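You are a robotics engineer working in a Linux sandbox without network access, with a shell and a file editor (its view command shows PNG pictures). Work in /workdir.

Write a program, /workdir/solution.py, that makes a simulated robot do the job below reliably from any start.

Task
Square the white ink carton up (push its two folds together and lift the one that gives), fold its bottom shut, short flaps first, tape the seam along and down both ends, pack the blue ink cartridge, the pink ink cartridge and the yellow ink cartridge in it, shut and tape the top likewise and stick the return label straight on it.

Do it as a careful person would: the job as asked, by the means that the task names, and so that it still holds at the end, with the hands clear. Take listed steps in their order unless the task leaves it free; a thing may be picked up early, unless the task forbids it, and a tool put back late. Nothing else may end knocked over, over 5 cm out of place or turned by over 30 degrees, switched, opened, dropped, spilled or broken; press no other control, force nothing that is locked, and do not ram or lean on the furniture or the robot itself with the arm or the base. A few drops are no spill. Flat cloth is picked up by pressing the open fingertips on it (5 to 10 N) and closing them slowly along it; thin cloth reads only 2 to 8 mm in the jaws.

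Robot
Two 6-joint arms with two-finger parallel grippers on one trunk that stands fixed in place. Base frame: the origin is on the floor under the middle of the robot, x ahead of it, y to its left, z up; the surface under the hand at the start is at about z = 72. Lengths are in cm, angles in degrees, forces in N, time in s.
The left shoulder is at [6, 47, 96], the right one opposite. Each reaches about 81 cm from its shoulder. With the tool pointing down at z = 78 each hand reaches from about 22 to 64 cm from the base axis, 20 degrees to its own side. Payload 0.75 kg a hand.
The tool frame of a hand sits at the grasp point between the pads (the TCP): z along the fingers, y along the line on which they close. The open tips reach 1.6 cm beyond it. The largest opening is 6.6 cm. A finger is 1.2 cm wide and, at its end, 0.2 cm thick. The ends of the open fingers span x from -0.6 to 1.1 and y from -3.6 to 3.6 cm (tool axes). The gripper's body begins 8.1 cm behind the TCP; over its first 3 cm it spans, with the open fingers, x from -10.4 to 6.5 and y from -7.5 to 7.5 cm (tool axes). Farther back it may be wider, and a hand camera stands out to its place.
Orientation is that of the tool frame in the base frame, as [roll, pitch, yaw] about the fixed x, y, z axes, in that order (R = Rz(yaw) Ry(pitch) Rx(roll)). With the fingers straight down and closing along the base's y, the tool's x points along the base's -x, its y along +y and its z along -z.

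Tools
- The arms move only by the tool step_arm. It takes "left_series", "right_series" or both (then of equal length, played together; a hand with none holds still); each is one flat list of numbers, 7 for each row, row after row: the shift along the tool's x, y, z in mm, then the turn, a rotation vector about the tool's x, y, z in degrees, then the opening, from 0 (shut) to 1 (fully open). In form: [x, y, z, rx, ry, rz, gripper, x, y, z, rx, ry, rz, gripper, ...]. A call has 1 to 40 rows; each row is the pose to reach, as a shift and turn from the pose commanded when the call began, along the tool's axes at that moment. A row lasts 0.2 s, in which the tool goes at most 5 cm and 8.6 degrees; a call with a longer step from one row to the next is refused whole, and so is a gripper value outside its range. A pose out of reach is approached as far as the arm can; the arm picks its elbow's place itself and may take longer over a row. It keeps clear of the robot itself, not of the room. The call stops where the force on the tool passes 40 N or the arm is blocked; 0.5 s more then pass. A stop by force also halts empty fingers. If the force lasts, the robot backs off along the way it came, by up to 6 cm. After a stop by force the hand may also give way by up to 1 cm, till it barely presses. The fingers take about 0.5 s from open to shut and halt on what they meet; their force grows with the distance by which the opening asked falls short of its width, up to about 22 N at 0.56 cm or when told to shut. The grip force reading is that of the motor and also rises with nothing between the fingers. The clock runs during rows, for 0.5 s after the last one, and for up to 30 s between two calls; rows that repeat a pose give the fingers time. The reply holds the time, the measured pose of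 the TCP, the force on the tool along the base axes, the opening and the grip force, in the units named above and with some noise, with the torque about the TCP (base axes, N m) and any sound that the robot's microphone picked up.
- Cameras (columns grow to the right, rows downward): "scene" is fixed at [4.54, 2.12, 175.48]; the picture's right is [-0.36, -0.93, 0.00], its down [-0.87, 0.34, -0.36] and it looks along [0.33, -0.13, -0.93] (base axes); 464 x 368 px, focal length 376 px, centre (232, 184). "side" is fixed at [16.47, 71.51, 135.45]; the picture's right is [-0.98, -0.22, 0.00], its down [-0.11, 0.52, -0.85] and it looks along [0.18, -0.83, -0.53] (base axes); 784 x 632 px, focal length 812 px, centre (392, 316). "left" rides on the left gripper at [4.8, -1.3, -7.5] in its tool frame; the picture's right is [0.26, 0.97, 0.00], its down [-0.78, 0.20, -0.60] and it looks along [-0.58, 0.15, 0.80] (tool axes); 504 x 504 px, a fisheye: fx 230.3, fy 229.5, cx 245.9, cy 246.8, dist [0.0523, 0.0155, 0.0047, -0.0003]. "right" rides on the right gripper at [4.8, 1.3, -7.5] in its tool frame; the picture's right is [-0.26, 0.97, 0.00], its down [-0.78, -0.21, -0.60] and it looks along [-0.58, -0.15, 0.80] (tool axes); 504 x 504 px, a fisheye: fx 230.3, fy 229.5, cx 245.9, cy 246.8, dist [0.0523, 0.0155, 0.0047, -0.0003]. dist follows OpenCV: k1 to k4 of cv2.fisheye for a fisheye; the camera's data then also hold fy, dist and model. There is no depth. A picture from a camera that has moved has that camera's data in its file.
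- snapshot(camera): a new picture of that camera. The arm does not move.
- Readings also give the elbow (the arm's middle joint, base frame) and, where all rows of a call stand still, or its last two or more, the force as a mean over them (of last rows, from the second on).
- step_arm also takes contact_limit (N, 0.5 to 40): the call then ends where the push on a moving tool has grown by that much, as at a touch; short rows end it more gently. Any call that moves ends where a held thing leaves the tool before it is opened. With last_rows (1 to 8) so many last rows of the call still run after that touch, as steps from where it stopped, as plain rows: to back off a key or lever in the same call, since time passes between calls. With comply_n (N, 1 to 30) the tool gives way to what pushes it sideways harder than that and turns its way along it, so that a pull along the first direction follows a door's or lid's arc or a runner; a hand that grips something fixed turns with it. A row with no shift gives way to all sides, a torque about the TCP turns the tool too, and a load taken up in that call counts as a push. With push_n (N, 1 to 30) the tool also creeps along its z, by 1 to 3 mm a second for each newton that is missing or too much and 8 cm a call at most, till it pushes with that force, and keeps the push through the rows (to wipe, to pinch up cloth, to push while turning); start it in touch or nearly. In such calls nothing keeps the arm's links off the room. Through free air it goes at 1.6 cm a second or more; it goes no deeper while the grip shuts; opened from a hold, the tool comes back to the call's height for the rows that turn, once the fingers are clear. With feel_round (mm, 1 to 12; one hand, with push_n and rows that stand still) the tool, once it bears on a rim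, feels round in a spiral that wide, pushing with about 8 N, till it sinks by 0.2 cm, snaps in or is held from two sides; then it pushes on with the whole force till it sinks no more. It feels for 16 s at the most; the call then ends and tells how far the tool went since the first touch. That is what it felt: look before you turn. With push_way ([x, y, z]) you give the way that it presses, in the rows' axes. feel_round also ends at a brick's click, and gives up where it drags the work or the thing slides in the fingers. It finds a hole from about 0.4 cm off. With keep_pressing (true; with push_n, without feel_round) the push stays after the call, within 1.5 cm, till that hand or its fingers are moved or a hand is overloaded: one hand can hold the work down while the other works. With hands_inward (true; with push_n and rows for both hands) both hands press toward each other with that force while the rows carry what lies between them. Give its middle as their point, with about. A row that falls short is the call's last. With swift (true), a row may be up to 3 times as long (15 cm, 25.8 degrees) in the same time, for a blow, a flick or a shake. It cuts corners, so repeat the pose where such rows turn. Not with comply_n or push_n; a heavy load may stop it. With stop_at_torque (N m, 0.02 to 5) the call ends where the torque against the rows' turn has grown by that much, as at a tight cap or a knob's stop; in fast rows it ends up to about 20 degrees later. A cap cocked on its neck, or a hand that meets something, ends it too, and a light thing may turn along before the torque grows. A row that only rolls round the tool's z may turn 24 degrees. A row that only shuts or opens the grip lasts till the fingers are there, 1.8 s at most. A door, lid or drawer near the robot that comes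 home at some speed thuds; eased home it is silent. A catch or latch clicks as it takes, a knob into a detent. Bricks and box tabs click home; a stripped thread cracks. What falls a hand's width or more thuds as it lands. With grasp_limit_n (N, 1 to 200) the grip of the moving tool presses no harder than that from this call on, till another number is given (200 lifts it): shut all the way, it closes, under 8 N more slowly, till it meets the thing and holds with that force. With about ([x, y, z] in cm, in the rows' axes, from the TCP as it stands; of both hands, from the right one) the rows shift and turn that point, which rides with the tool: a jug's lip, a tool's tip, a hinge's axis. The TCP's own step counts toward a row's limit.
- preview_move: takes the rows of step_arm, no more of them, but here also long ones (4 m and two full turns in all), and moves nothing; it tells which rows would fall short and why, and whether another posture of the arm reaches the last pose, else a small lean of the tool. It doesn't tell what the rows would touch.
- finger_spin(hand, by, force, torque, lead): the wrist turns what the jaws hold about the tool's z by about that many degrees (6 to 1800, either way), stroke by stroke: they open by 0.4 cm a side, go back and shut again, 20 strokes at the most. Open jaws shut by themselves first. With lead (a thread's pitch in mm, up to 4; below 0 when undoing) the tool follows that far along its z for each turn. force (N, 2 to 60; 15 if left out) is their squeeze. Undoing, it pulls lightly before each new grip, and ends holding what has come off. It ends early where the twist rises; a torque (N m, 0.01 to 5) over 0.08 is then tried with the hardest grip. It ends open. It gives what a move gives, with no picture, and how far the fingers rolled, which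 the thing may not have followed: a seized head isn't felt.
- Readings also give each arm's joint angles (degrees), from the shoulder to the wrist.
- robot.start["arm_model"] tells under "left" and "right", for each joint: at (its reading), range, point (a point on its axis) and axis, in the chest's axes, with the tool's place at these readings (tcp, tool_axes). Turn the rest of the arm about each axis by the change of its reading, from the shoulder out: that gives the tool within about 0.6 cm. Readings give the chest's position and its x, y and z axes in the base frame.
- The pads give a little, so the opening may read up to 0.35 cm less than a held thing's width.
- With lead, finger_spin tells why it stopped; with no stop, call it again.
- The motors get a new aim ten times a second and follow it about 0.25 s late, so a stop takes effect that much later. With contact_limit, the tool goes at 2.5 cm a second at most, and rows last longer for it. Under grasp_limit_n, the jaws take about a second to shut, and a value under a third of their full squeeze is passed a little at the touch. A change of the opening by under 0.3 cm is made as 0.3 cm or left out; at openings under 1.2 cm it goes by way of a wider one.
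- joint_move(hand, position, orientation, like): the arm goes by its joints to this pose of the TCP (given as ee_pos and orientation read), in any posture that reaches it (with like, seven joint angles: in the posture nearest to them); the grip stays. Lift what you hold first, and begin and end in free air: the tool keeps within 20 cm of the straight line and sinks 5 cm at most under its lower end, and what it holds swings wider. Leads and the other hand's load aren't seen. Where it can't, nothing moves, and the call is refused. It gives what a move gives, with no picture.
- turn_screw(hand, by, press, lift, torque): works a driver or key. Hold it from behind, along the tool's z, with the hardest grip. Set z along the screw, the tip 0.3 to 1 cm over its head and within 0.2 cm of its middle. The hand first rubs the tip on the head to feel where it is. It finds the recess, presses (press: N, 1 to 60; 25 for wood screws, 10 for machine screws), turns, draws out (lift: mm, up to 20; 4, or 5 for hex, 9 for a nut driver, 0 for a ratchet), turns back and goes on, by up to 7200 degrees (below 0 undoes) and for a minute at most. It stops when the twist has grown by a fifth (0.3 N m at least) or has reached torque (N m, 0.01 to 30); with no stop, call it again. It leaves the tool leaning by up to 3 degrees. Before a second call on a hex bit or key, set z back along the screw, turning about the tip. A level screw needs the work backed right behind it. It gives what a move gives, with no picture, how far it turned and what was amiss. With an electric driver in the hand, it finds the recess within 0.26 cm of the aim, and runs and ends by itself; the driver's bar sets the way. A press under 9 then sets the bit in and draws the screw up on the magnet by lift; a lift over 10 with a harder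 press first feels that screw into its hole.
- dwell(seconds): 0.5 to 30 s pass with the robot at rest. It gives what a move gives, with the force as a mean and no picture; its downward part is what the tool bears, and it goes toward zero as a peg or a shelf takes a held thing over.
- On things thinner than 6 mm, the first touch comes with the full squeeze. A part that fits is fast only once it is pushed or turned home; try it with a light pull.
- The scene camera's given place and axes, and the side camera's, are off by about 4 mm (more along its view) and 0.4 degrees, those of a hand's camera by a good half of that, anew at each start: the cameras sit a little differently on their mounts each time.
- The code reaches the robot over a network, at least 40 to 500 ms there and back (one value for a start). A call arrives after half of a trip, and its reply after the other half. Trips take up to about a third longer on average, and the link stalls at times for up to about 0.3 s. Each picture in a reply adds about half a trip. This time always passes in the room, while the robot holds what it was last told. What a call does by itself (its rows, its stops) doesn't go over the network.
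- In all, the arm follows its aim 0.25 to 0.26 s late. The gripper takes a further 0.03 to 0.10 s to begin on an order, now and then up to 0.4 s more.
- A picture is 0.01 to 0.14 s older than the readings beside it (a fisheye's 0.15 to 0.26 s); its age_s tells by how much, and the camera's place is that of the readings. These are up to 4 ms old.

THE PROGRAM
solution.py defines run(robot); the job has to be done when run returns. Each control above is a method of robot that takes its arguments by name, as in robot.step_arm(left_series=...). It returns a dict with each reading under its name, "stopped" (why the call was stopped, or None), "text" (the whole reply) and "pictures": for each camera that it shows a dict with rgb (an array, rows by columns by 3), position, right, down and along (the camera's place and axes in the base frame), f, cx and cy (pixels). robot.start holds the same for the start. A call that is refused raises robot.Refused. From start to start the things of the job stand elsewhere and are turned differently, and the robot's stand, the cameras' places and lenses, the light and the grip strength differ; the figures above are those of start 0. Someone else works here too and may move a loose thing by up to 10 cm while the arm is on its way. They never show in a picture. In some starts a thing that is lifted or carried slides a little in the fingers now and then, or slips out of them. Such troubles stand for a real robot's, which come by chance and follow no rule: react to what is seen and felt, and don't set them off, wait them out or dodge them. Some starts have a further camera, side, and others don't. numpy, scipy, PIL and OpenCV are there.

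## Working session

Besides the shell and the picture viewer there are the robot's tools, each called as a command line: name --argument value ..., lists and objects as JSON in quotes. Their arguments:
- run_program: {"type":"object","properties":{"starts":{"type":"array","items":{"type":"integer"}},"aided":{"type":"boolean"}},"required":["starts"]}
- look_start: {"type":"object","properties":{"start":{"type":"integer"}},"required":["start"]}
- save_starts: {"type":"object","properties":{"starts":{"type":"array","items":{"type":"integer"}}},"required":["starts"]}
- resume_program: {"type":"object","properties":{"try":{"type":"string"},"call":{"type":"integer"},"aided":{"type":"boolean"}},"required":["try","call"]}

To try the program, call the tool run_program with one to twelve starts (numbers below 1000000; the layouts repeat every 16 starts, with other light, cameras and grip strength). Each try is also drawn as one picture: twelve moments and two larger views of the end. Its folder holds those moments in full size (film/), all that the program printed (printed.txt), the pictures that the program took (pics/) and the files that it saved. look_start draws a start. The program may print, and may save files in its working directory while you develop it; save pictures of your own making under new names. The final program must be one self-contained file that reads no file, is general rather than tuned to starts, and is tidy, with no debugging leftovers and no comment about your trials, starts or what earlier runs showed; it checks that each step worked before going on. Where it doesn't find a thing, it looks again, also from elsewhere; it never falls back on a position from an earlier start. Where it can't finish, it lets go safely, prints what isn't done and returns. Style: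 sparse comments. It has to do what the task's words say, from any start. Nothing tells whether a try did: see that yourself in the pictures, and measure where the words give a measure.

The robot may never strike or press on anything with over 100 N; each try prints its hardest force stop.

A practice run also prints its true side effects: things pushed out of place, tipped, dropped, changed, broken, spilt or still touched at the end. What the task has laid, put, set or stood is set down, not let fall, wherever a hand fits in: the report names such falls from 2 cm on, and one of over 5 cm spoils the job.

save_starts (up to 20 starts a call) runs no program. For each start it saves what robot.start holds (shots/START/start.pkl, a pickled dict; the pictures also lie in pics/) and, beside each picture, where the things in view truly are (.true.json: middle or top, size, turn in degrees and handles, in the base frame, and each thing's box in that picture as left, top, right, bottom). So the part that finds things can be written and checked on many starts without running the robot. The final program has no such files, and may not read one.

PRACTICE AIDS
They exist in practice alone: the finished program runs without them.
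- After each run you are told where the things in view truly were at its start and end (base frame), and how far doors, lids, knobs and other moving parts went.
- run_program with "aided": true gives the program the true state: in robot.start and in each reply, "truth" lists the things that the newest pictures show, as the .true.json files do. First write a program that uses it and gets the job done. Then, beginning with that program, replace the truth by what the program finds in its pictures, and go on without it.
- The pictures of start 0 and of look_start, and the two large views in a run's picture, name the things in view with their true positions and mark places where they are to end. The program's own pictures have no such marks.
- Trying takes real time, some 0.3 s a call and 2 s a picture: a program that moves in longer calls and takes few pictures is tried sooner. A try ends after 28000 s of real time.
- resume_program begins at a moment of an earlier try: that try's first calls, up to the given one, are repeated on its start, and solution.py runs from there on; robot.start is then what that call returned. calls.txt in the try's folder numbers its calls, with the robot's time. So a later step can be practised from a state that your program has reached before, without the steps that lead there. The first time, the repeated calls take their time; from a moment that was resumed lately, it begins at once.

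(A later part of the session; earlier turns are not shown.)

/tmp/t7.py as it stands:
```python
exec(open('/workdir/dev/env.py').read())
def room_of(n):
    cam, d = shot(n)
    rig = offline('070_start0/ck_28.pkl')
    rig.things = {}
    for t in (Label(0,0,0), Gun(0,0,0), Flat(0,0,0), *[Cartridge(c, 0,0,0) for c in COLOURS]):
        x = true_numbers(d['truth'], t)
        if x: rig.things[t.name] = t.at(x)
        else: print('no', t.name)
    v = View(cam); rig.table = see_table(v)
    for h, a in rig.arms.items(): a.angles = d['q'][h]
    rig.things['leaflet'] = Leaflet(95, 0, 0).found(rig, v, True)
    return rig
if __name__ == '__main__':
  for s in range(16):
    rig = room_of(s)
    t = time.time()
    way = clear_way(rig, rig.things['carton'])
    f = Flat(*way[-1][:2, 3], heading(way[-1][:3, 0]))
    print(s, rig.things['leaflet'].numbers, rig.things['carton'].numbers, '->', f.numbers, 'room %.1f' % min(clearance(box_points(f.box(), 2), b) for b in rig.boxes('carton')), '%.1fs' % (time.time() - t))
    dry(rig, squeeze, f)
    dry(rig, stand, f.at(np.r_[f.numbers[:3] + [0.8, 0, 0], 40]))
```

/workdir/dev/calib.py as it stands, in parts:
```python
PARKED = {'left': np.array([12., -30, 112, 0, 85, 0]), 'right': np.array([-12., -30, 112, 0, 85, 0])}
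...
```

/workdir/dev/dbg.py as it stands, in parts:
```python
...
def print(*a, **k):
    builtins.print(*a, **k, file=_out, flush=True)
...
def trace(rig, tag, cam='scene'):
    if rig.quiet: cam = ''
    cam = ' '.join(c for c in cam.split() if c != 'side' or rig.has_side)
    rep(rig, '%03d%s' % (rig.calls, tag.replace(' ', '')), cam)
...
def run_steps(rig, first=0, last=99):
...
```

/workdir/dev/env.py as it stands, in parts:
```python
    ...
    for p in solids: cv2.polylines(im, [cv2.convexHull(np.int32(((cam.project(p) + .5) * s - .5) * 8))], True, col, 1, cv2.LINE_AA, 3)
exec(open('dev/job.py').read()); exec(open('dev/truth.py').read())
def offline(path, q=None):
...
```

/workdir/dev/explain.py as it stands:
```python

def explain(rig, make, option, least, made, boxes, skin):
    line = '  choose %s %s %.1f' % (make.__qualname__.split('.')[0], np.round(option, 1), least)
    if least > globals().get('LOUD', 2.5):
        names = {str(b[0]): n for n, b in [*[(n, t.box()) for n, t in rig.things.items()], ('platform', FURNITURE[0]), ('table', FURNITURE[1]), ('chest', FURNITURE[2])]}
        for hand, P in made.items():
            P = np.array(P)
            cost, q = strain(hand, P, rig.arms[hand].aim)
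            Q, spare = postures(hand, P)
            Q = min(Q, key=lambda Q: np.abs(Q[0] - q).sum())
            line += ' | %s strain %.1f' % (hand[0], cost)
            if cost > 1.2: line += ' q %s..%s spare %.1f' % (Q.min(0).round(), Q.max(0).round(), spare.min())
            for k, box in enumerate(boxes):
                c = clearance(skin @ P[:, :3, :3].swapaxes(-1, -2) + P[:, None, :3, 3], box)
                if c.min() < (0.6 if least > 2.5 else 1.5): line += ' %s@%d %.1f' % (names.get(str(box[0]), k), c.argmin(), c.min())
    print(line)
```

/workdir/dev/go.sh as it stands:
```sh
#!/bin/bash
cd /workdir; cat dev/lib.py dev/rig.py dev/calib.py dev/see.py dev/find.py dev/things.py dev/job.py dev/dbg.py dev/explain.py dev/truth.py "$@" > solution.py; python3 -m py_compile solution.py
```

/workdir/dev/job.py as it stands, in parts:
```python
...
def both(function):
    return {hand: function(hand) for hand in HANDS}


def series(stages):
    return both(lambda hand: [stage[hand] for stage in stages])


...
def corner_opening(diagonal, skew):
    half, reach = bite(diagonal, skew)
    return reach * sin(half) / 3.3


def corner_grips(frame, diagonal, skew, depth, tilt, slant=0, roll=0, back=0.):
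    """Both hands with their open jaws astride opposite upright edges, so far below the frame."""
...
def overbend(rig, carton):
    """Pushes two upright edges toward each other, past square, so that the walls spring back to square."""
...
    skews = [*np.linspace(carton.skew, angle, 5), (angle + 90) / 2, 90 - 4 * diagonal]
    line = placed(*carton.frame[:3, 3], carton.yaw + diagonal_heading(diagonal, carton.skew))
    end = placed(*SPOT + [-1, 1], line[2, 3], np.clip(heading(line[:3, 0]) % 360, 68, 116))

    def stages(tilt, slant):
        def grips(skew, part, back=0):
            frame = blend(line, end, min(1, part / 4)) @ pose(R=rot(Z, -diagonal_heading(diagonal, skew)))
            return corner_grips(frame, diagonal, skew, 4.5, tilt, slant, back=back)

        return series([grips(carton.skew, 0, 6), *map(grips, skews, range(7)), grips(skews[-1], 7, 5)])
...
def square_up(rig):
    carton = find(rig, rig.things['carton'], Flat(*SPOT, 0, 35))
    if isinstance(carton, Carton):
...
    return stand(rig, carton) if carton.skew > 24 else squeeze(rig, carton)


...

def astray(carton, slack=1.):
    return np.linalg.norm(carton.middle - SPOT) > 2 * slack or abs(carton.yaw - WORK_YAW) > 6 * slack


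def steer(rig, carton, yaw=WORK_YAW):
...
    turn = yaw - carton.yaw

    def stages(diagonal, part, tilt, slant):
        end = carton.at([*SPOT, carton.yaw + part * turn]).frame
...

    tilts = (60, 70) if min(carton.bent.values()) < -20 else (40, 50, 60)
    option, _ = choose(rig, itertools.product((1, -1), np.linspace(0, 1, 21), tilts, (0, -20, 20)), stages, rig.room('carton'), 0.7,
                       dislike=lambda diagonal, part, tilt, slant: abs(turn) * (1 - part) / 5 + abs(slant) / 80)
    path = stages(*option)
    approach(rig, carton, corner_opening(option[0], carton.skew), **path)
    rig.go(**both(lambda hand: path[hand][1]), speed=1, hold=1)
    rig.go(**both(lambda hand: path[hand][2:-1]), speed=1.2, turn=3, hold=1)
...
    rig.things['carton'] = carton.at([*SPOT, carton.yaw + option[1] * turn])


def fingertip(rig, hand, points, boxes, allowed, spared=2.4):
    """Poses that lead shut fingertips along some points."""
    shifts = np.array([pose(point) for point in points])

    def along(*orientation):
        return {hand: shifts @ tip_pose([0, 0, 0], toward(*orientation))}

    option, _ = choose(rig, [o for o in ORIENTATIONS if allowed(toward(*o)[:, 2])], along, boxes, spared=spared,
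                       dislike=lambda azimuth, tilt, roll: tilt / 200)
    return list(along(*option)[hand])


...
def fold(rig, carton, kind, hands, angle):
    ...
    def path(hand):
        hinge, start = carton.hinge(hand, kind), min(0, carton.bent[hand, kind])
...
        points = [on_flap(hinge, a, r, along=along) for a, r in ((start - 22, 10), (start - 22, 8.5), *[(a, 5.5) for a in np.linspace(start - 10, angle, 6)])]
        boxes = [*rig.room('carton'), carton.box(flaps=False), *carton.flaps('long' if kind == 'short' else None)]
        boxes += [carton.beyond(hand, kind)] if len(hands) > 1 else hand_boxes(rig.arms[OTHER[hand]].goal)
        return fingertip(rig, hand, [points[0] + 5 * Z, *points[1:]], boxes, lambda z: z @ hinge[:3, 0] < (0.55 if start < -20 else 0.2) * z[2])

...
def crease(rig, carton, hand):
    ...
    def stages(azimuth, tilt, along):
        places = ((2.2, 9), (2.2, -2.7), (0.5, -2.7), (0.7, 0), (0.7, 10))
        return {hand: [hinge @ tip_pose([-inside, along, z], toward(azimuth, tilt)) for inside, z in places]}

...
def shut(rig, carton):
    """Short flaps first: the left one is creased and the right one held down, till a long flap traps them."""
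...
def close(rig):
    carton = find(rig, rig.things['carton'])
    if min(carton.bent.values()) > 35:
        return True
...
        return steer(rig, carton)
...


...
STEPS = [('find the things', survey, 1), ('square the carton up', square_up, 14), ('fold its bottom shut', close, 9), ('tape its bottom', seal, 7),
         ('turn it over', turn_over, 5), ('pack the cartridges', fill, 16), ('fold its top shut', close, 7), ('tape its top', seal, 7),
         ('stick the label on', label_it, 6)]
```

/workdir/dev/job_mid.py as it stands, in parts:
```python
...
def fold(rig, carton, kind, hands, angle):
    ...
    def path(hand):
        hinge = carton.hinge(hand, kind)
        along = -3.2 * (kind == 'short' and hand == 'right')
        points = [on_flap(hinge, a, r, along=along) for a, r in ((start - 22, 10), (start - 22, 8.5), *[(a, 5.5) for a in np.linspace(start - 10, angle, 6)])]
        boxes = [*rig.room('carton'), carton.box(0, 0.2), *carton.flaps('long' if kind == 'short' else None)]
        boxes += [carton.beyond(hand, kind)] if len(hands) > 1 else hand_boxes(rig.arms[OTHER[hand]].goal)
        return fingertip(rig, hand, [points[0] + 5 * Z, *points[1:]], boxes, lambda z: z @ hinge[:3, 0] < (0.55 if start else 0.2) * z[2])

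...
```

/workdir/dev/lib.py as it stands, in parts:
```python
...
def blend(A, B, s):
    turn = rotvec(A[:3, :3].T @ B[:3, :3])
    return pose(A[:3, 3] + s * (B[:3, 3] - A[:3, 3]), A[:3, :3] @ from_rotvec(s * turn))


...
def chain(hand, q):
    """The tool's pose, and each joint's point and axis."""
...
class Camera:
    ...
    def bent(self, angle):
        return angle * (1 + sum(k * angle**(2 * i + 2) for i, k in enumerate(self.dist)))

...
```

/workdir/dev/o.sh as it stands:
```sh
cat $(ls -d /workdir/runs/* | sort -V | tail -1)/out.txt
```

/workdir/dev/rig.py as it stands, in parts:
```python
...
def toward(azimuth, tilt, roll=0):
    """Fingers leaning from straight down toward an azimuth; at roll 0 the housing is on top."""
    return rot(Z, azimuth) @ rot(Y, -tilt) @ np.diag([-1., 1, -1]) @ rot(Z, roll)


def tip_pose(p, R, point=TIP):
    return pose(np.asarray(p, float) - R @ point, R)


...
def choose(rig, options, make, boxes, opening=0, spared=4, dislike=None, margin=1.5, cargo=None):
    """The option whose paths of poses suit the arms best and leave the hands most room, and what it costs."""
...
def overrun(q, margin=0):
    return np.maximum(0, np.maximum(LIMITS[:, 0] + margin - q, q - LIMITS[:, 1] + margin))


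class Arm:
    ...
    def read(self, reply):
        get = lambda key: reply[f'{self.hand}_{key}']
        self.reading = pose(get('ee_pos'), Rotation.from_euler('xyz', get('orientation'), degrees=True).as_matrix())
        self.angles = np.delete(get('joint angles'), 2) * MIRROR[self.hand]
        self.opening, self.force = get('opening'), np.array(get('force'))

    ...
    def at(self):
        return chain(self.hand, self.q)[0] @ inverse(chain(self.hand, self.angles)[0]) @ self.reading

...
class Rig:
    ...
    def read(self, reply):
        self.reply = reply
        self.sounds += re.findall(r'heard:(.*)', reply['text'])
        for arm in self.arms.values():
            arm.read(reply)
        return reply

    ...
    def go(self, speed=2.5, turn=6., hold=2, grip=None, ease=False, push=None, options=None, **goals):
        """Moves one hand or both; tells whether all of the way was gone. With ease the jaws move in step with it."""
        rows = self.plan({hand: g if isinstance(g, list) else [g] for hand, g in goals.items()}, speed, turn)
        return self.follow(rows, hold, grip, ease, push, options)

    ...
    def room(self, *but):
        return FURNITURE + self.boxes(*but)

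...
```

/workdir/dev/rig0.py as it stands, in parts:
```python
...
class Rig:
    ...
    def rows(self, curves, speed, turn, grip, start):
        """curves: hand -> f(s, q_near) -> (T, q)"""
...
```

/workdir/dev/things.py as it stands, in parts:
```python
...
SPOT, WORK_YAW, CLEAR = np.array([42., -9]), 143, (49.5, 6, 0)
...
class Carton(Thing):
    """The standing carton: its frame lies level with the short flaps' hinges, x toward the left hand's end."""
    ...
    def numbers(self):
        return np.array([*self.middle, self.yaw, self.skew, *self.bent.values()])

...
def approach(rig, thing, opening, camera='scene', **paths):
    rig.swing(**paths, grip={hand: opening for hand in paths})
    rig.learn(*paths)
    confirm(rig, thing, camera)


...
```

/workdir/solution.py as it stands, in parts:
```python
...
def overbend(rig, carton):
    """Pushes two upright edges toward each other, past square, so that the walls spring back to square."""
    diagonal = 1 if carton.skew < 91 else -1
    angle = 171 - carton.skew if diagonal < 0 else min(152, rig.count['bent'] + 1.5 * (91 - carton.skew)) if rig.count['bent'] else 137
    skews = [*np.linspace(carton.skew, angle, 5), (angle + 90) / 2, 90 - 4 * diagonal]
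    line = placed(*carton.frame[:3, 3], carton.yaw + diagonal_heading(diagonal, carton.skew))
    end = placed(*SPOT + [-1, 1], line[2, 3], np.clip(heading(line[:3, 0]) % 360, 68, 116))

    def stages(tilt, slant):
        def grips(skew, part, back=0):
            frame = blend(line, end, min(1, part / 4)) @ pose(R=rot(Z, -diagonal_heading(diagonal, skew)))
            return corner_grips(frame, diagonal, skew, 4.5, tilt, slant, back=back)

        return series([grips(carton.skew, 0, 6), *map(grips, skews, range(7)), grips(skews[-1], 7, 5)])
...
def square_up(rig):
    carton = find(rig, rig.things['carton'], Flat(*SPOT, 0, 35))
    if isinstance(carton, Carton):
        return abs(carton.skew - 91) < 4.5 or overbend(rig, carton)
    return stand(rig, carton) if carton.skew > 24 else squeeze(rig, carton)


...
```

```bash
cd /workdir; bash dev/o.sh | cut -c1-200
```

```text
#### 1 square the carton up
find q0.92 carton 41.3,-6.6,90.0,50.7,4,-3,-3,3 err -0.4,0.3,-0.0,0.4,nan,nan,-3,nan | off -0.7,-0.6,-0.0 
  choose overbend [65  0] 1.2
confirm q0.92 carton 41.3,-6.6,90.0,50.7,4,-3,-3,3 err -0.4,0.3,-0.0,0.4,4,-3,-3,3 | off 0.0,0.0,0.0 scene
085astride l 35.7,9.0,85.0 lag -0.0,0.0,-0.1 F 0,1,-1 | r 47.0,-22.1,84.5 lag -0.0,0.0,-0.1 F 1,0,1 |  C=[35.8, -2.0, 84.7]/-90/90 LW=50
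087skew72 l 36.6,6.4,84.8 lag -0.1,-0.2,0.1 F -1,2,0 | r 46.0,-20.5,84.9 lag -0.1,0.4,0.0 F 2,-1,-0 |  C=[35.0, -3.5, 84.7]/-97/90 LW=68
088skew93 l 37.6,3.7,84.8 lag -0.1,-0.2,0.1 F -1,5,0 | r 45.0,-18.5,85.2 lag -0.2,0.4,-0.3 F 1,-3,-1 |  C=[34.3, -5.5, 84.7]/-105/90 LW=90
089skew115 l 38.3,1.4,84.7 lag -0.1,-0.3,0.2 F -2,4,-1 | r 44.2,-16.7,85.3 lag -0.3,0.3,-0.4 F -2,-4,-1 |  C=[33.9, -7.7, 84.7]/-112/90 LW=112
090skew137 l 38.8,-1.4,84.7 lag 0.1,0.0,0.2 F -1,0,1 | r 43.5,-14.8,85.3 lag -0.4,0.3,-0.4 F 1,-0,-1 |  C=[33.8, -9.0, 84.6]/-125/90 LW=131
091skew113 l 38.2,0.9,84.6 lag -0.1,0.0,0.3 F 3,-2,-2 | r 43.9,-17.1,84.5 lag 0.0,0.1,0.4 F 8,2,-4 |  C=[33.8, -7.3, 84.6]/-121/90 bt=1 LW=115
092skew86 l 37.2,3.5,84.6 lag -0.1,0.1,0.3 F 2,-1,-2 | r 45.0,-19.6,84.7 lag -0.0,0.0,0.2 F 5,2,-2 |  C=[34.1, -6.0, 84.6]/-110/90 bt=1 LW=94
ck round 94 t 223 real 230
find q0.92 carton 40.9,-7.9,69.9,93.6,4,-1,-2,1 err -0.7,0.2,-0.1,0.7,nan,nan,-2,nan | off -0.1,0.1,-5.9 
ck after 1 98 t 232 real 243
#### 2 fold its bottom shut
find q0.92 carton 40.9,-7.9,69.9,93.6,4,-1,-2,1 err -0.7,0.2,-0.1,0.7,nan,nan,-2,nan | off 0.0,0.0,0.0 
  choose steer [  1.    0.4  40.  -20. ] 10.4 | l strain 1.1 | r strain 1.0
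confirm q0.92 carton 40.9,-7.9,69.8,93.1,3,-1,-3,2 err -0.7,0.2,-0.2,0.2,3,-1,-3,2 | off 0.0,-0.0,-0.1 scene
104steered l 33.8,0.0,86.9 lag 0.1,-0.2,0.0 F -1,1,-0 | r 50.2,-17.9,86.8 lag -0.2,0.1,0.1 F -8,-4,-1 |  C=[34.9, -11.0, 84.6]/-78/90 bt=1 LW=93
ck round 106 t 258 real 273
find q0.92 carton 41.7,-9.0,102.1,92.2,2,2,2,-2 err -0.6,0.0,0.1,-0.4,nan,nan,2,-2 | off -0.3,-0.0,-0.7 
  choose steer [-1.  1. 50.  0.] 1.5
confirm q0.93 carton 41.7,-9.1,101.9,93.0,2,2,2,-2 err -0.6,-0.0,-0.1,0.4,2,2,2,-2 | off 0.0,-0.0,-0.1 scene
114steered l 37.9,2.1,87.0 lag -0.2,0.2,-0.1 F 2,-1,-1 | r 46.2,-20.4,86.8 lag 0.1,0.1,0.1 F -4,-2,-0 |  C=[37.1, -14.7, 84.6]/-37/90 LW=81
ck round 116 t 288 real 305
find q0.91 carton 42.1,-9.3,142.7,79.9,-0,3,1,-3 err 0.4,-0.7,-0.3,-10.1,nan,nan,1,-3 | off 0.1,-0.3,-0.3 
  choose fingertip [300  24  30] 1.1
  choose fingertip [80 24 30] 2.6 | r strain 0.2 11@7 0.1
confirm q0.91 carton 42.1,-9.3,142.6,79.9,-0,3,1,-3 err -0.5,0.1,-0.4,-0.9,-0,3,1,-3 | off 0.0,-0.0,-0.1 scene
123half l 35.0,-4.5,94.1 lag 0.1,-0.1,0.1 F -4,8,-2 | r 47.1,-16.3,94.3 lag -0.4,0.2,-0.1 F 2,-1,-0 |  C=[33.4, -15.9, 84.6]/-17/90 bb=-4 fb=-5 lb=11 LW=49 rb=9
125folded l 37.0,-6.6,89.1 lag -0.0,0.1,-0.5 F -5,8,-2 | r 45.4,-14.2,89.0 lag -0.4,0.1,-0.4 F 3,0,2 |  C=[34.1, -12.0, 84.7]/-9/90 bb=-3 fb=-3 ft=-2 lb=4 LW=19 rb=4
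  choose crease [110  16  -2] 8.0 | l strain 4.4 q [-54.  41.  25. -15.  70.  61.]..[-54.  49.  61. -14.  98.  68.] spare 0.4 9@1 -0.1
132creased l 35.0,-1.2,86.6 lag 0.1,-0.3,0.1 F -1,1,-2 | r 45.2,-14.2,88.9 lag -0.3,0.0,-0.3 F 1,-1,-0 |  C=[34.3, -14.8, 85.0]/4/93 fb=-2 lb=4 LW=35 rb=2
137sprung l 35.2,-1.5,100.3 lag -0.0,-0.1,-0.9 F 1,-1,0 | r 45.1,-14.1,88.9 lag -0.2,-0.0,-0.3 F -0,-1,1 |  C=[34.3, -14.8, 85.0]/4/93 fb=-2 ft=-1 lb=4 LW=35 rb=2
ck creased 138 t 345 real 380
  choose fingertip [300  48  30] 1.2
140half l 46.4,-6.0,94.9 lag -0.1,-0.1,-0.2 F 2,-1,1 | r 45.1,-14.1,88.8 lag -0.2,-0.0,-0.2 F -0,-1,-0 |  C=[32.1, -12.5, 84.7]/-8/90 fb=-2 ft=-1 lb=4 LW=30 rb=2
142folded l 44.7,-8.3,90.1 lag -0.2,-0.1,-0.1 F 0,2,-1 | r 45.1,-14.2,88.8 lag -0.2,-0.0,-0.2 F 0,-1,0 |  C=[31.7, -12.0, 84.7]/-9/90 bb=-1 fb=-2 ft=-1 lb=3 LW=17 rb=2
145pressed l 44.5,-8.1,89.5 lag -0.1,-0.3,0.5 F 2,1,1 | r 45.1,-14.2,88.8 lag -0.2,-0.0,-0.2 F -0,-1,0 |  C=[31.8, -12.2, 84.7]/-8/90 bb=-1 fb=-2 ft=-1 lb=3 LW=18 rb=2
147unpinned l 44.4,-8.2,89.3 lag 0.1,-0.3,0.7 F -3,3,1 | r 45.0,-14.3,98.4 lag -0.1,0.1,0.2 F 2,0,0 |  C=[32.7, -20.8, 84.6]/-15/90 bb=-1 fb=-1 lb=4 LW=48 rb=3
  choose fingertip [100  48 180] 1.0
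150half l 44.3,-8.2,89.1 lag 0.1,-0.3,0.9 F -1,2,1 | r 37.9,-12.6,94.8 lag 0.0,0.1,-0.1 F 1,0,-1 |  bb=-1 bt=2 ft=-1 lb=3 LW=49 rb=3
152folded l 44.3,-8.2,89.0 lag 0.1,-0.3,1.0 F -2,1,0 | r 40.0,-9.6,93.1 lag -0.2,-0.5,-3.4 F -7,-3,24 |  C=[33.5, -19.6, 84.6]/-16/90 bb=-1 bt=6 lb=3 LW=53 rb=3 rt=-1
156shut l 45.4,-7.3,102.1 lag -0.1,-0.0,0.0 F 2,-4,1 | r 39.0,-11.3,102.0 lag -0.1,0.1,0.2 F 1,1,0 |  bb=-1 bt=1 ft=-1 lb=3 LW=53 rb=3
ck round 158 t 386 real 436
find q0.82 carton 39.5,-15.6,162.7,54.4,-1,2,52,-1 | off -2.6,-6.3,20.0 
  choose steer [-1.  1. 40.  0.] 0.6
confirm q0.82 carton 39.5,-15.6,162.6,54.5,-1,1,52,-2 | off -0.0,-0.0,-0.1 scene
164steered l 40.3,-0.9,87.1 lag -0.0,0.0,-0.2 F -3,3,-1 | r 43.9,-17.2,86.7 lag -0.1,0.1,0.2 F 2,0,-1 |  C=[36.6, -16.2, 84.6]/1/90 bb=-1 bt=1 ft=-1 lb=3 LW=53 rb=3 rt=-1
ck round 166 t 412 real 466
find q0.88 carton 41.2,-10.1,182.0,50.8,-23,-1,9,3 err 4.7,-1.5,1.0,-39.2,nan,nan,nan,2 | off -0.8,-1.1,39.0 
  choose steer [-1.  1. 70.  0.] 1.1
confirm q0.87 carton 41.2,-10.1,182.0,50.8,-23,-1,9,3 err 0.1,-0.1,1.0,-2.3,-26,-0,6,2 | off 0.0,0.0,0.0 scene
174steered l 40.4,-1.3,86.8 lag -0.1,-0.2,0.1 F -0,1,-0 | r 43.7,-16.7,86.5 lag -0.0,0.1,0.4 F 2,1,-3 |  C=[37.2, -16.0, 84.6]/5/90 bb=-1 bt=1 lb=3 LW=51 rb=3 rt=-1
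ck round 176 t 441 real 498
FAILED it does not work out
```

```bash
cd /workdir; python3 - <<'EOF'
p='dev/job.py'; s=open(p).read()
s=s.replace("        along = -3.2 * (kind == 'short' and hand == 'right')\n","        along = (kind == 'short') * (3.2 if hand == 'left' else -3.2)\n")
s=s.replace('''    diagonal = 1 if carton.skew < 91 else -1
    angle = 171 - carton.skew if diagonal < 0 else min(152, rig.count['bent'] + 1.5 * (91 - carton.skew)) if rig.count['bent'] else 137
    skews = [*np.linspace(carton.skew, angle, 5), (angle + 90) / 2, 90 - 4 * diagonal]
''','''    diagonal = 1 if carton.skew < 100 else -1
    angle = 55 if diagonal < 0 else max(144, min(156, rig.count['bent'] + 6 * (carton.skew > 70)))
    skews = [*np.linspace(carton.skew, angle, 5), (angle + 90) / 2, 90 - 4 * diagonal]
''')
s=s.replace("return abs(carton.skew - 91) < 4.5 or overbend(rig, carton)","return 94 < carton.skew < 112 or overbend(rig, carton)")
a=s.index("def astray("); b=s.index("def fingertip(")
s=s[:a]+'''def astray(carton, slack=1.):
    return np.linalg.norm(carton.middle - SPOT) > 2 * slack or abs(carton.yaw - WORK_YAW) > 6 * slack


def steer(rig, carton, yaw=WORK_YAW):
    """Turns and slides the carton toward the working place by its edges, and takes back what was overbent."""
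    turn = yaw - carton.yaw

    def stages(diagonal, part, tilt, slant):
        end = carton.at([*SPOT, carton.yaw + part * turn]).frame
        skews = np.linspace(carton.skew, min(carton.skew, 90) if diagonal < 0 else carton.skew, 4)
        grips = lambda k, back=0: corner_grips(blend(carton.frame, end, k / 3), diagonal, skews[k], 2.5, tilt, slant, back=back)
        return series([grips(0, 4), *map(grips, range(4)), grips(3, 4)])

    tilts = (60, 70) if min(carton.bent.values()) < -20 else (40, 50, 60)
    option, _ = choose(rig, itertools.product((1, -1), np.linspace(0, 1, 21), tilts, (0, -20, 20)), stages, rig.room('carton'), 0.7,
                       dislike=lambda diagonal, part, tilt, slant: abs(turn) * (1 - part) / 5 + abs(slant) / 80)
    path = stages(*option)
    approach(rig, carton, corner_opening(option[0], carton.skew), **path)
    rig.go(**both(lambda hand: path[hand][1]), speed=1, hold=1)
    rig.go(**both(lambda hand: path[hand][2:-1]), speed=1.2, turn=3, hold=1)
    trace(rig, 'steered', '')
    rig.go(**both(lambda hand: path[hand][-1]), grip=both(lambda hand: 1), hold=1)
    rig.things['carton'] = carton.at([*SPOT, carton.yaw + option[1] * turn])


'''+s[b:]
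s=s.replace('''        return True
    return steer(rig, carton) if astray(carton, 1 if carton.way == 'down' else 2) else shut(rig, carton)
''','''        return True
    if carton.way == 'down' and not 81 < carton.skew < 112:
        return overbend(rig, carton)
    if astray(carton, 1 if carton.way == 'down' else 2) or carton.skew > 100:
        return steer(rig, carton)
    return shut(rig, carton.at([*carton.numbers[:3], 90]))
''')
open(p,'w').write(s)
EOF
cat >> dev/env.py <<'EOF'
def perfect(rig, hold=None):
    """Lets the arms follow at once and the looks agree, for planning whole steps."""
    def follow(rows, hold=2, grip=None, ease=False, push=None, options=None):
        for h, q in rows[-1].items():
            a = rig.arms[h]
            Q = np.array([r[h] for r in rows])
            if overrun(Q).any(): print('  !! limits', h, Q.min(0), Q.max(0))
            a.aim, a.angles = q, q - a.offset
            a.reading = chain(h, a.angles)[0]
            a.grip = (grip or {}).get(h, a.grip)
        rig.rows += len(rows) + 2 * hold
        return True
    def cross(arm, q):
        print('  cross', arm.hand); follow([{arm.hand: q}])
    rig.follow, rig.cross, rig.wait, rig.save, rig.rows = follow, cross, lambda s: None, lambda t: None, 0
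    g = globals()
    g['confirm'] = g['trace'] = g['check_hold'] = g['seam_report'] = lambda *a, **k: None
    follow([dict(PARKED)])
    return rig
EOF
cat > /tmp/t8.py <<'EOF'
exec(open('/tmp/t7.py').read().split("if __name__")[0])
rig = room_of(9)
for x, y, yaw in ((42,-9,143),(40.5,-10,143),(43.5,-10,143),(42,-7.5,148),(42,-9,138)):
    print(x, y, yaw); perfect(rig)
    rig.things['carton'] = c = Carton('down', x, y, yaw)
    shut(rig, c)
EOF
python3 /tmp/t8.py
```

```text
42 -9 143
  choose fingertip [300  24  90] 1.0
  choose fingertip [100  24 180] 3.0 | r strain 0.5 11@7 0.1
  choose crease [110  16   0] 3.4 | l strain 1.2 q [-57.  39.  35. -13.  66.  50.]..[-56.  44.  64. -12.  91.  55.] spare 1.3 9@1 0.2
  choose fingertip [300  36  30] 0.5
  choose fingertip [100  48 180] 1.0
40.5 -10 143
  choose fingertip [300  24  90] 1.1
  choose fingertip [100  24 180] 2.8 | r strain 0.3 11@7 0.1
  choose crease [110  16   0] 3.5 | l strain 1.3 q [-59.  39.  35. -13.  65.  48.]..[-58.  44.  64. -12.  91.  53.] spare 1.3 9@1 0.2
  choose fingertip [300  36  30] 0.4
  choose fingertip [100  48 180] 1.0
43.5 -10 143
  choose fingertip [300  24  90] 1.3
  choose fingertip [80 36 90] 3.0 | r strain 0.2 9@7 0.5 11@7 0.0
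  choose crease [110  16  -2] 8.6 | l strain 4.9 q [-54.  42.  23. -14.  68.  51.]..[-53.  51.  60. -13.  97.  57.] spare 0.3 9@1 -0.2
  choose fingertip [300  36  60] 0.8
  choose fingertip [100  48 120] 1.1
42 -7.5 148
  choose fingertip [300  24  90] 1.0
  choose fingertip [100  36   0] 3.4 | r strain 0.5 9@7 0.4 11@7 0.0
  choose crease [90 16 -2] 2.1
  choose fingertip [300  36  60] 0.3
  choose fingertip [120  48  30] 1.2
42 -9 138
  choose fingertip [300  24  90] 1.0
  choose fingertip [100  24  90] 2.6 | r strain 0.3 11@7 0.1
  choose crease [110  16   0] 4.0 | l strain 1.8 q [-55.  40.  33. -14.  67.  55.]..[-55.  45.  64. -13.  93.  61.] spare 1.1 9@1 0.2
  choose fingertip [300  36  60] 0.6
  choose fingertip [100  48 120] 1.3
```

```bash
cd /workdir; python3 - <<'EOF'
p='dev/job.py'; s=open(p).read()
s=s.replace("places = ((2.2, 9), (2.2, -2.7), (0.5, -2.7), (0.7, 0), (0.7, 10))\n        return {hand: [hinge @ tip_pose([-inside, along, z], toward(azimuth, tilt)) for inside, z in places]}",
"places = ((2.2, 9, 10), (2.2, -2.7, 0), (0.5, -2.7, 0), (0.7, 0, 0), (0.7, 9.5, 10))\n        return {hand: [hinge @ tip_pose([-inside, along, z], toward(azimuth, tilt + more)) for inside, z, more in places]}")
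open(p,'w').write(s)
EOF
python3 /tmp/t8.py | grep -E "crease|^4"
cat > dev/e50.py <<'EOF'
def run(robot):
    STEPS[1] = (*STEPS[1][:2], 8)
    STEPS[2] = (*STEPS[2][:2], 6)
    STEPS[3] = (*STEPS[3][:2], 2)
    run_steps(Rig(robot), 0, 3)
EOF
bash dev/go.sh dev/e50.py
```

```text
42 -9 143
  choose crease [110   8   1] 2.1
40.5 -10 143
  choose crease [110   8   1] 2.2
43.5 -10 143
  choose crease [110  16   0] 2.8 | l strain 0.6 9@1 0.2
42 -7.5 148
  choose crease [100   8   2] 1.5
42 -9 138
  choose crease [110   8   1] 2.5
```

run_program --starts '[0,9]' --aided true

```text
start 0: the program ran to its end; ended at 414 s after 150 calls; force stops 0; side effects: none; picture: runs/076_start0/film.png
truly, at the start (base frame, cm): white ink carton middle [37.8, 0.0, 72.2], turned -90.0 degrees; blue ink cartridge middle [24.3, -34.0, 74.6], turned 3.0 degrees; white ink carton inside top [33.3, 0.0, 79.8], turned -90.0 degrees; pink ink cartridge middle [45.3, -34.6, 74.6], turned -123.0 degrees; yellow ink cartridge middle [35.0, -33.7, 74.6], turned 21.0 degrees; return label middle [45.3, 25.5, 79.5], turned -90.0 degrees; white ink carton left wall middle [37.8, 3.5, 72.8], turned to 2.0 degrees (shut 90.0, open 0.0); white ink carton left bottom flap middle [29.3, 3.5, 72.8], turned to 0.0 degrees (shut 90.0, open 0.0); white ink carton front bottom flap middle [28.9, 0.0, 72.2], turned to 0.0 degrees (shut 90.0, open 0.0); white ink carton left top flap middle [46.3, 3.5, 72.8], turned to 0.0 degrees (shut 90.0, open 0.0); blue tape gun middle [41.2, -47.3, 74.9], turned -2.0 degrees; white ink carton front top flap middle [46.7, 0.0, 72.2], turned to 0.0 degrees (shut 90.0, open 0.0); white ink carton right bottom flap middle [29.3, -18.5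, 72.4], turned to -0.0 degrees (shut 90.0, open 0.0); white ink carton back wall middle [37.8, -15.0, 73.1], turned to 178.0 degrees (shut 90.0, open 0.0); white ink carton back bottom flap middle [28.9, -15.0, 73.1], turned to 0.0 degrees (shut 90.0, open 0.0); label feeder middle [47.9, 25.5, 75.7], turned -90.0 degrees
truly, at the end (base frame, cm): white ink carton middle [35.8, -8.9, 84.6], turned -66.0 degrees; blue ink cartridge middle [24.3, -34.0, 74.6], turned 3.0 degrees; white ink carton inside top [42.8, -5.8, 89.1], turned -66.0 degrees; pink ink cartridge middle [45.3, -34.6, 74.6], turned -123.0 degrees; yellow ink cartridge middle [35.0, -33.7, 74.6], turned 21.0 degrees; return label middle [45.3, 25.5, 79.5], turned -90.0 degrees; white ink carton left wall middle [39.0, 1.3, 84.6], turned to 64.8 degrees (shut 90.0, open 0.0); white ink carton left bottom flap middle [39.0, 1.3, 93.1], turned to -0.2 degrees (shut 90.0, open 0.0); white ink carton right wall middle [47.9, -19.2, 84.6], turned to 64.8 degrees (shut 90.0, open 0.0); white ink carton right bottom flap middle [47.9, -19.2, 93.1], turned to -0.0 degrees (shut 90.0, open 0.0); white ink carton back wall middle [51.1, -9.1, 84.6], turned to 115.2 degrees (shut 90.0, open 0.0); white ink carton front bottom flap middle [35.8, -8.9, 93.5], turned to -0.0 degrees (shut 90.0, open 0.0); white ink carton back bottom flap middle [51.1, -9.1, 93.5], turned to -0.8 degrees (shut 90.0, open 0.0); white ink carton left top flap middle [39.0, 1.3, 76.2], turned to 0.0 degrees (shut 90.0, open 0.0); white ink carton right top flap middle [47.9, -19.2, 76.2], turned to -0.0 degrees (shut 90.0, open 0.0); white ink carton front top flap middle [35.8, -8.9, 75.8], turned to 0.3 degrees (shut 90.0, open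 0.0)
truly, parts that move: white ink carton left wall turns from 90 (shut) to 0 (open) degrees: 2 at the start, 2 to 130.3 on the way, 64.8 at the end; white ink carton left bottom flap turns from 90 (shut) to 0 (open) degrees: 0 at the start, -0.2 to 0 on the way, -0.2 at the end; white ink carton front bottom flap turns from 90 (shut) to 0 (open) degrees: 0 at the start, 0 to 1.1 on the way, -0 at the end; white ink carton left top flap turns from 90 (shut) to 0 (open) degrees: 0 at the start, 0 to 0 on the way, 0 at the end; white ink carton front top flap turns from 90 (shut) to 0 (open) degrees: 0 at the start, 0 to 1.4 on the way, 0.3 at the end; white ink carton right bottom flap turns from 90 (shut) to 0 (open) degrees: -0 at the start, -0 to -0 on the way, -0 at the end; white ink carton back wall turns from 90 (shut) to 0 (open) degrees: 178 at the start, 49.7 to 178 on the way, 115.2 at the end; white ink carton back bottom flap turns from 90 (shut) to 0 (open) degrees: 0 at the start, -1.8 to 0 on the way, -0.8 at the end

start 9: the program ran to its end; ended at 455 s after 169 calls; force stops 0; side effects: none; picture: runs/076_start9/film.png
truly, at the start (base frame, cm): white ink carton middle [46.0, 0.5, 72.2], turned -110.0 degrees; blue ink cartridge middle [36.4, -32.3, 74.6], turned 18.0 degrees; white ink carton inside top [41.8, 2.0, 79.8], turned -110.0 degrees; pink ink cartridge middle [63.5, -29.2, 74.6], turned -27.0 degrees; yellow ink cartridge middle [44.2, -31.6, 74.6], turned 2.0 degrees; return label middle [59.1, 26.6, 79.5], turned -58.0 degrees; white ink carton left bottom flap middle [39.2, 6.7, 72.8], turned to 0.0 degrees (shut 90.0, open 0.0); white ink carton front bottom flap middle [37.7, 3.5, 72.2], turned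 to 0.0 degrees (shut 90.0, open 0.0); white ink carton left wall middle [47.2, 3.8, 72.8], turned to 2.0 degrees (shut 90.0, open 0.0); white ink carton back wall middle [41.0, -13.6, 73.1], turned to 178.0 degrees (shut 90.0, open 0.0); white ink carton back top flap middle [49.3, -16.6, 73.1], turned to 0.0 degrees (shut 90.0, open 0.0); white ink carton back bottom flap middle [32.6, -10.6, 73.1], turned to 0.0 degrees (shut 90.0, open 0.0); white ink carton left top flap middle [55.2, 1.0, 72.8], turned to 0.0 degrees (shut 90.0, open 0.0); white ink carton front top flap middle [54.4, -2.5, 72.2], turned to 0.0 degrees (shut 90.0, open 0.0); blue tape gun middle [62.7, -45.0, 74.9], turned -3.0 degrees; label feeder middle [61.3, 28.0, 75.7], turned -58.0 degrees
truly, at the end (base frame, cm): white ink carton middle [34.8, -9.0, 84.6], turned -65.0 degrees; blue ink cartridge middle [36.4, -32.3, 74.6], turned 18.0 degrees; white ink carton inside top [41.8, -5.8, 89.1], turned -65.0 degrees; pink ink cartridge middle [63.5, -29.2, 74.6], turned -27.0 degrees; yellow ink cartridge middle [44.2, -31.6, 74.6], turned 2.0 degrees; return label middle [59.1, 26.6, 79.5], turned -58.0 degrees; white ink carton left wall middle [37.9, 1.3, 84.6], turned to 66.0 degrees (shut 90.0, open 0.0); white ink carton right wall middle [47.1, -19.1, 84.6], turned to 66.0 degrees (shut 90.0, open 0.0); white ink carton left bottom flap middle [37.9, 1.3, 93.1], turned to -0.1 degrees (shut 90.0, open 0.0); white ink carton right bottom flap middle [47.0, -19.1, 93.1], turned to -0.0 degrees (shut 90.0, open 0.0); white ink carton back wall middle [50.1, -8.7, 84.6], turned to 114.0 degrees (shut 90.0, open 0.0); white ink carton back bottom flap middle [50.2, -8.7, 93.5], turned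 to -1.1 degrees (shut 90.0, open 0.0); white ink carton front bottom flap middle [34.8, -9.0, 93.5], turned to -0.0 degrees (shut 90.0, open 0.0); white ink carton left top flap middle [37.9, 1.3, 76.2], turned to 0.0 degrees (shut 90.0, open 0.0); white ink carton right top flap middle [47.0, -19.1, 76.2], turned to -0.0 degrees (shut 90.0, open 0.0); white ink carton back top flap middle [50.1, -8.7, 75.8], turned to 0.6 degrees (shut 90.0, open 0.0)
truly, parts that move: white ink carton left bottom flap turns from 90 (shut) to 0 (open) degrees: 0 at the start, -0.1 to 0 on the way, -0.1 at the end; white ink carton front bottom flap turns from 90 (shut) to 0 (open) degrees: 0 at the start, 0 to 0.5 on the way, -0 at the end; white ink carton left wall turns from 90 (shut) to 0 (open) degrees: 2 at the start, 2 to 135 on the way, 66 at the end; white ink carton back wall turns from 90 (shut) to 0 (open) degrees: 178 at the start, 45 to 178 on the way, 114 at the end; white ink carton back top flap turns from 90 (shut) to 0 (open) degrees: 0 at the start, 0 to 1 on the way, 0.6 at the end; white ink carton back bottom flap turns from 90 (shut) to 0 (open) degrees: 0 at the start, -2.7 to 0 on the way, -1.1 at the end; white ink carton left top flap turns from 90 (shut) to 0 (open) degrees: 0 at the start, 0 to 0 on the way, 0 at the end; white ink carton front top flap turns from 90 (shut) to 0 (open) degrees: 0 at the start, -1.4 to 1.7 on the way, -0.2 at the end
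```

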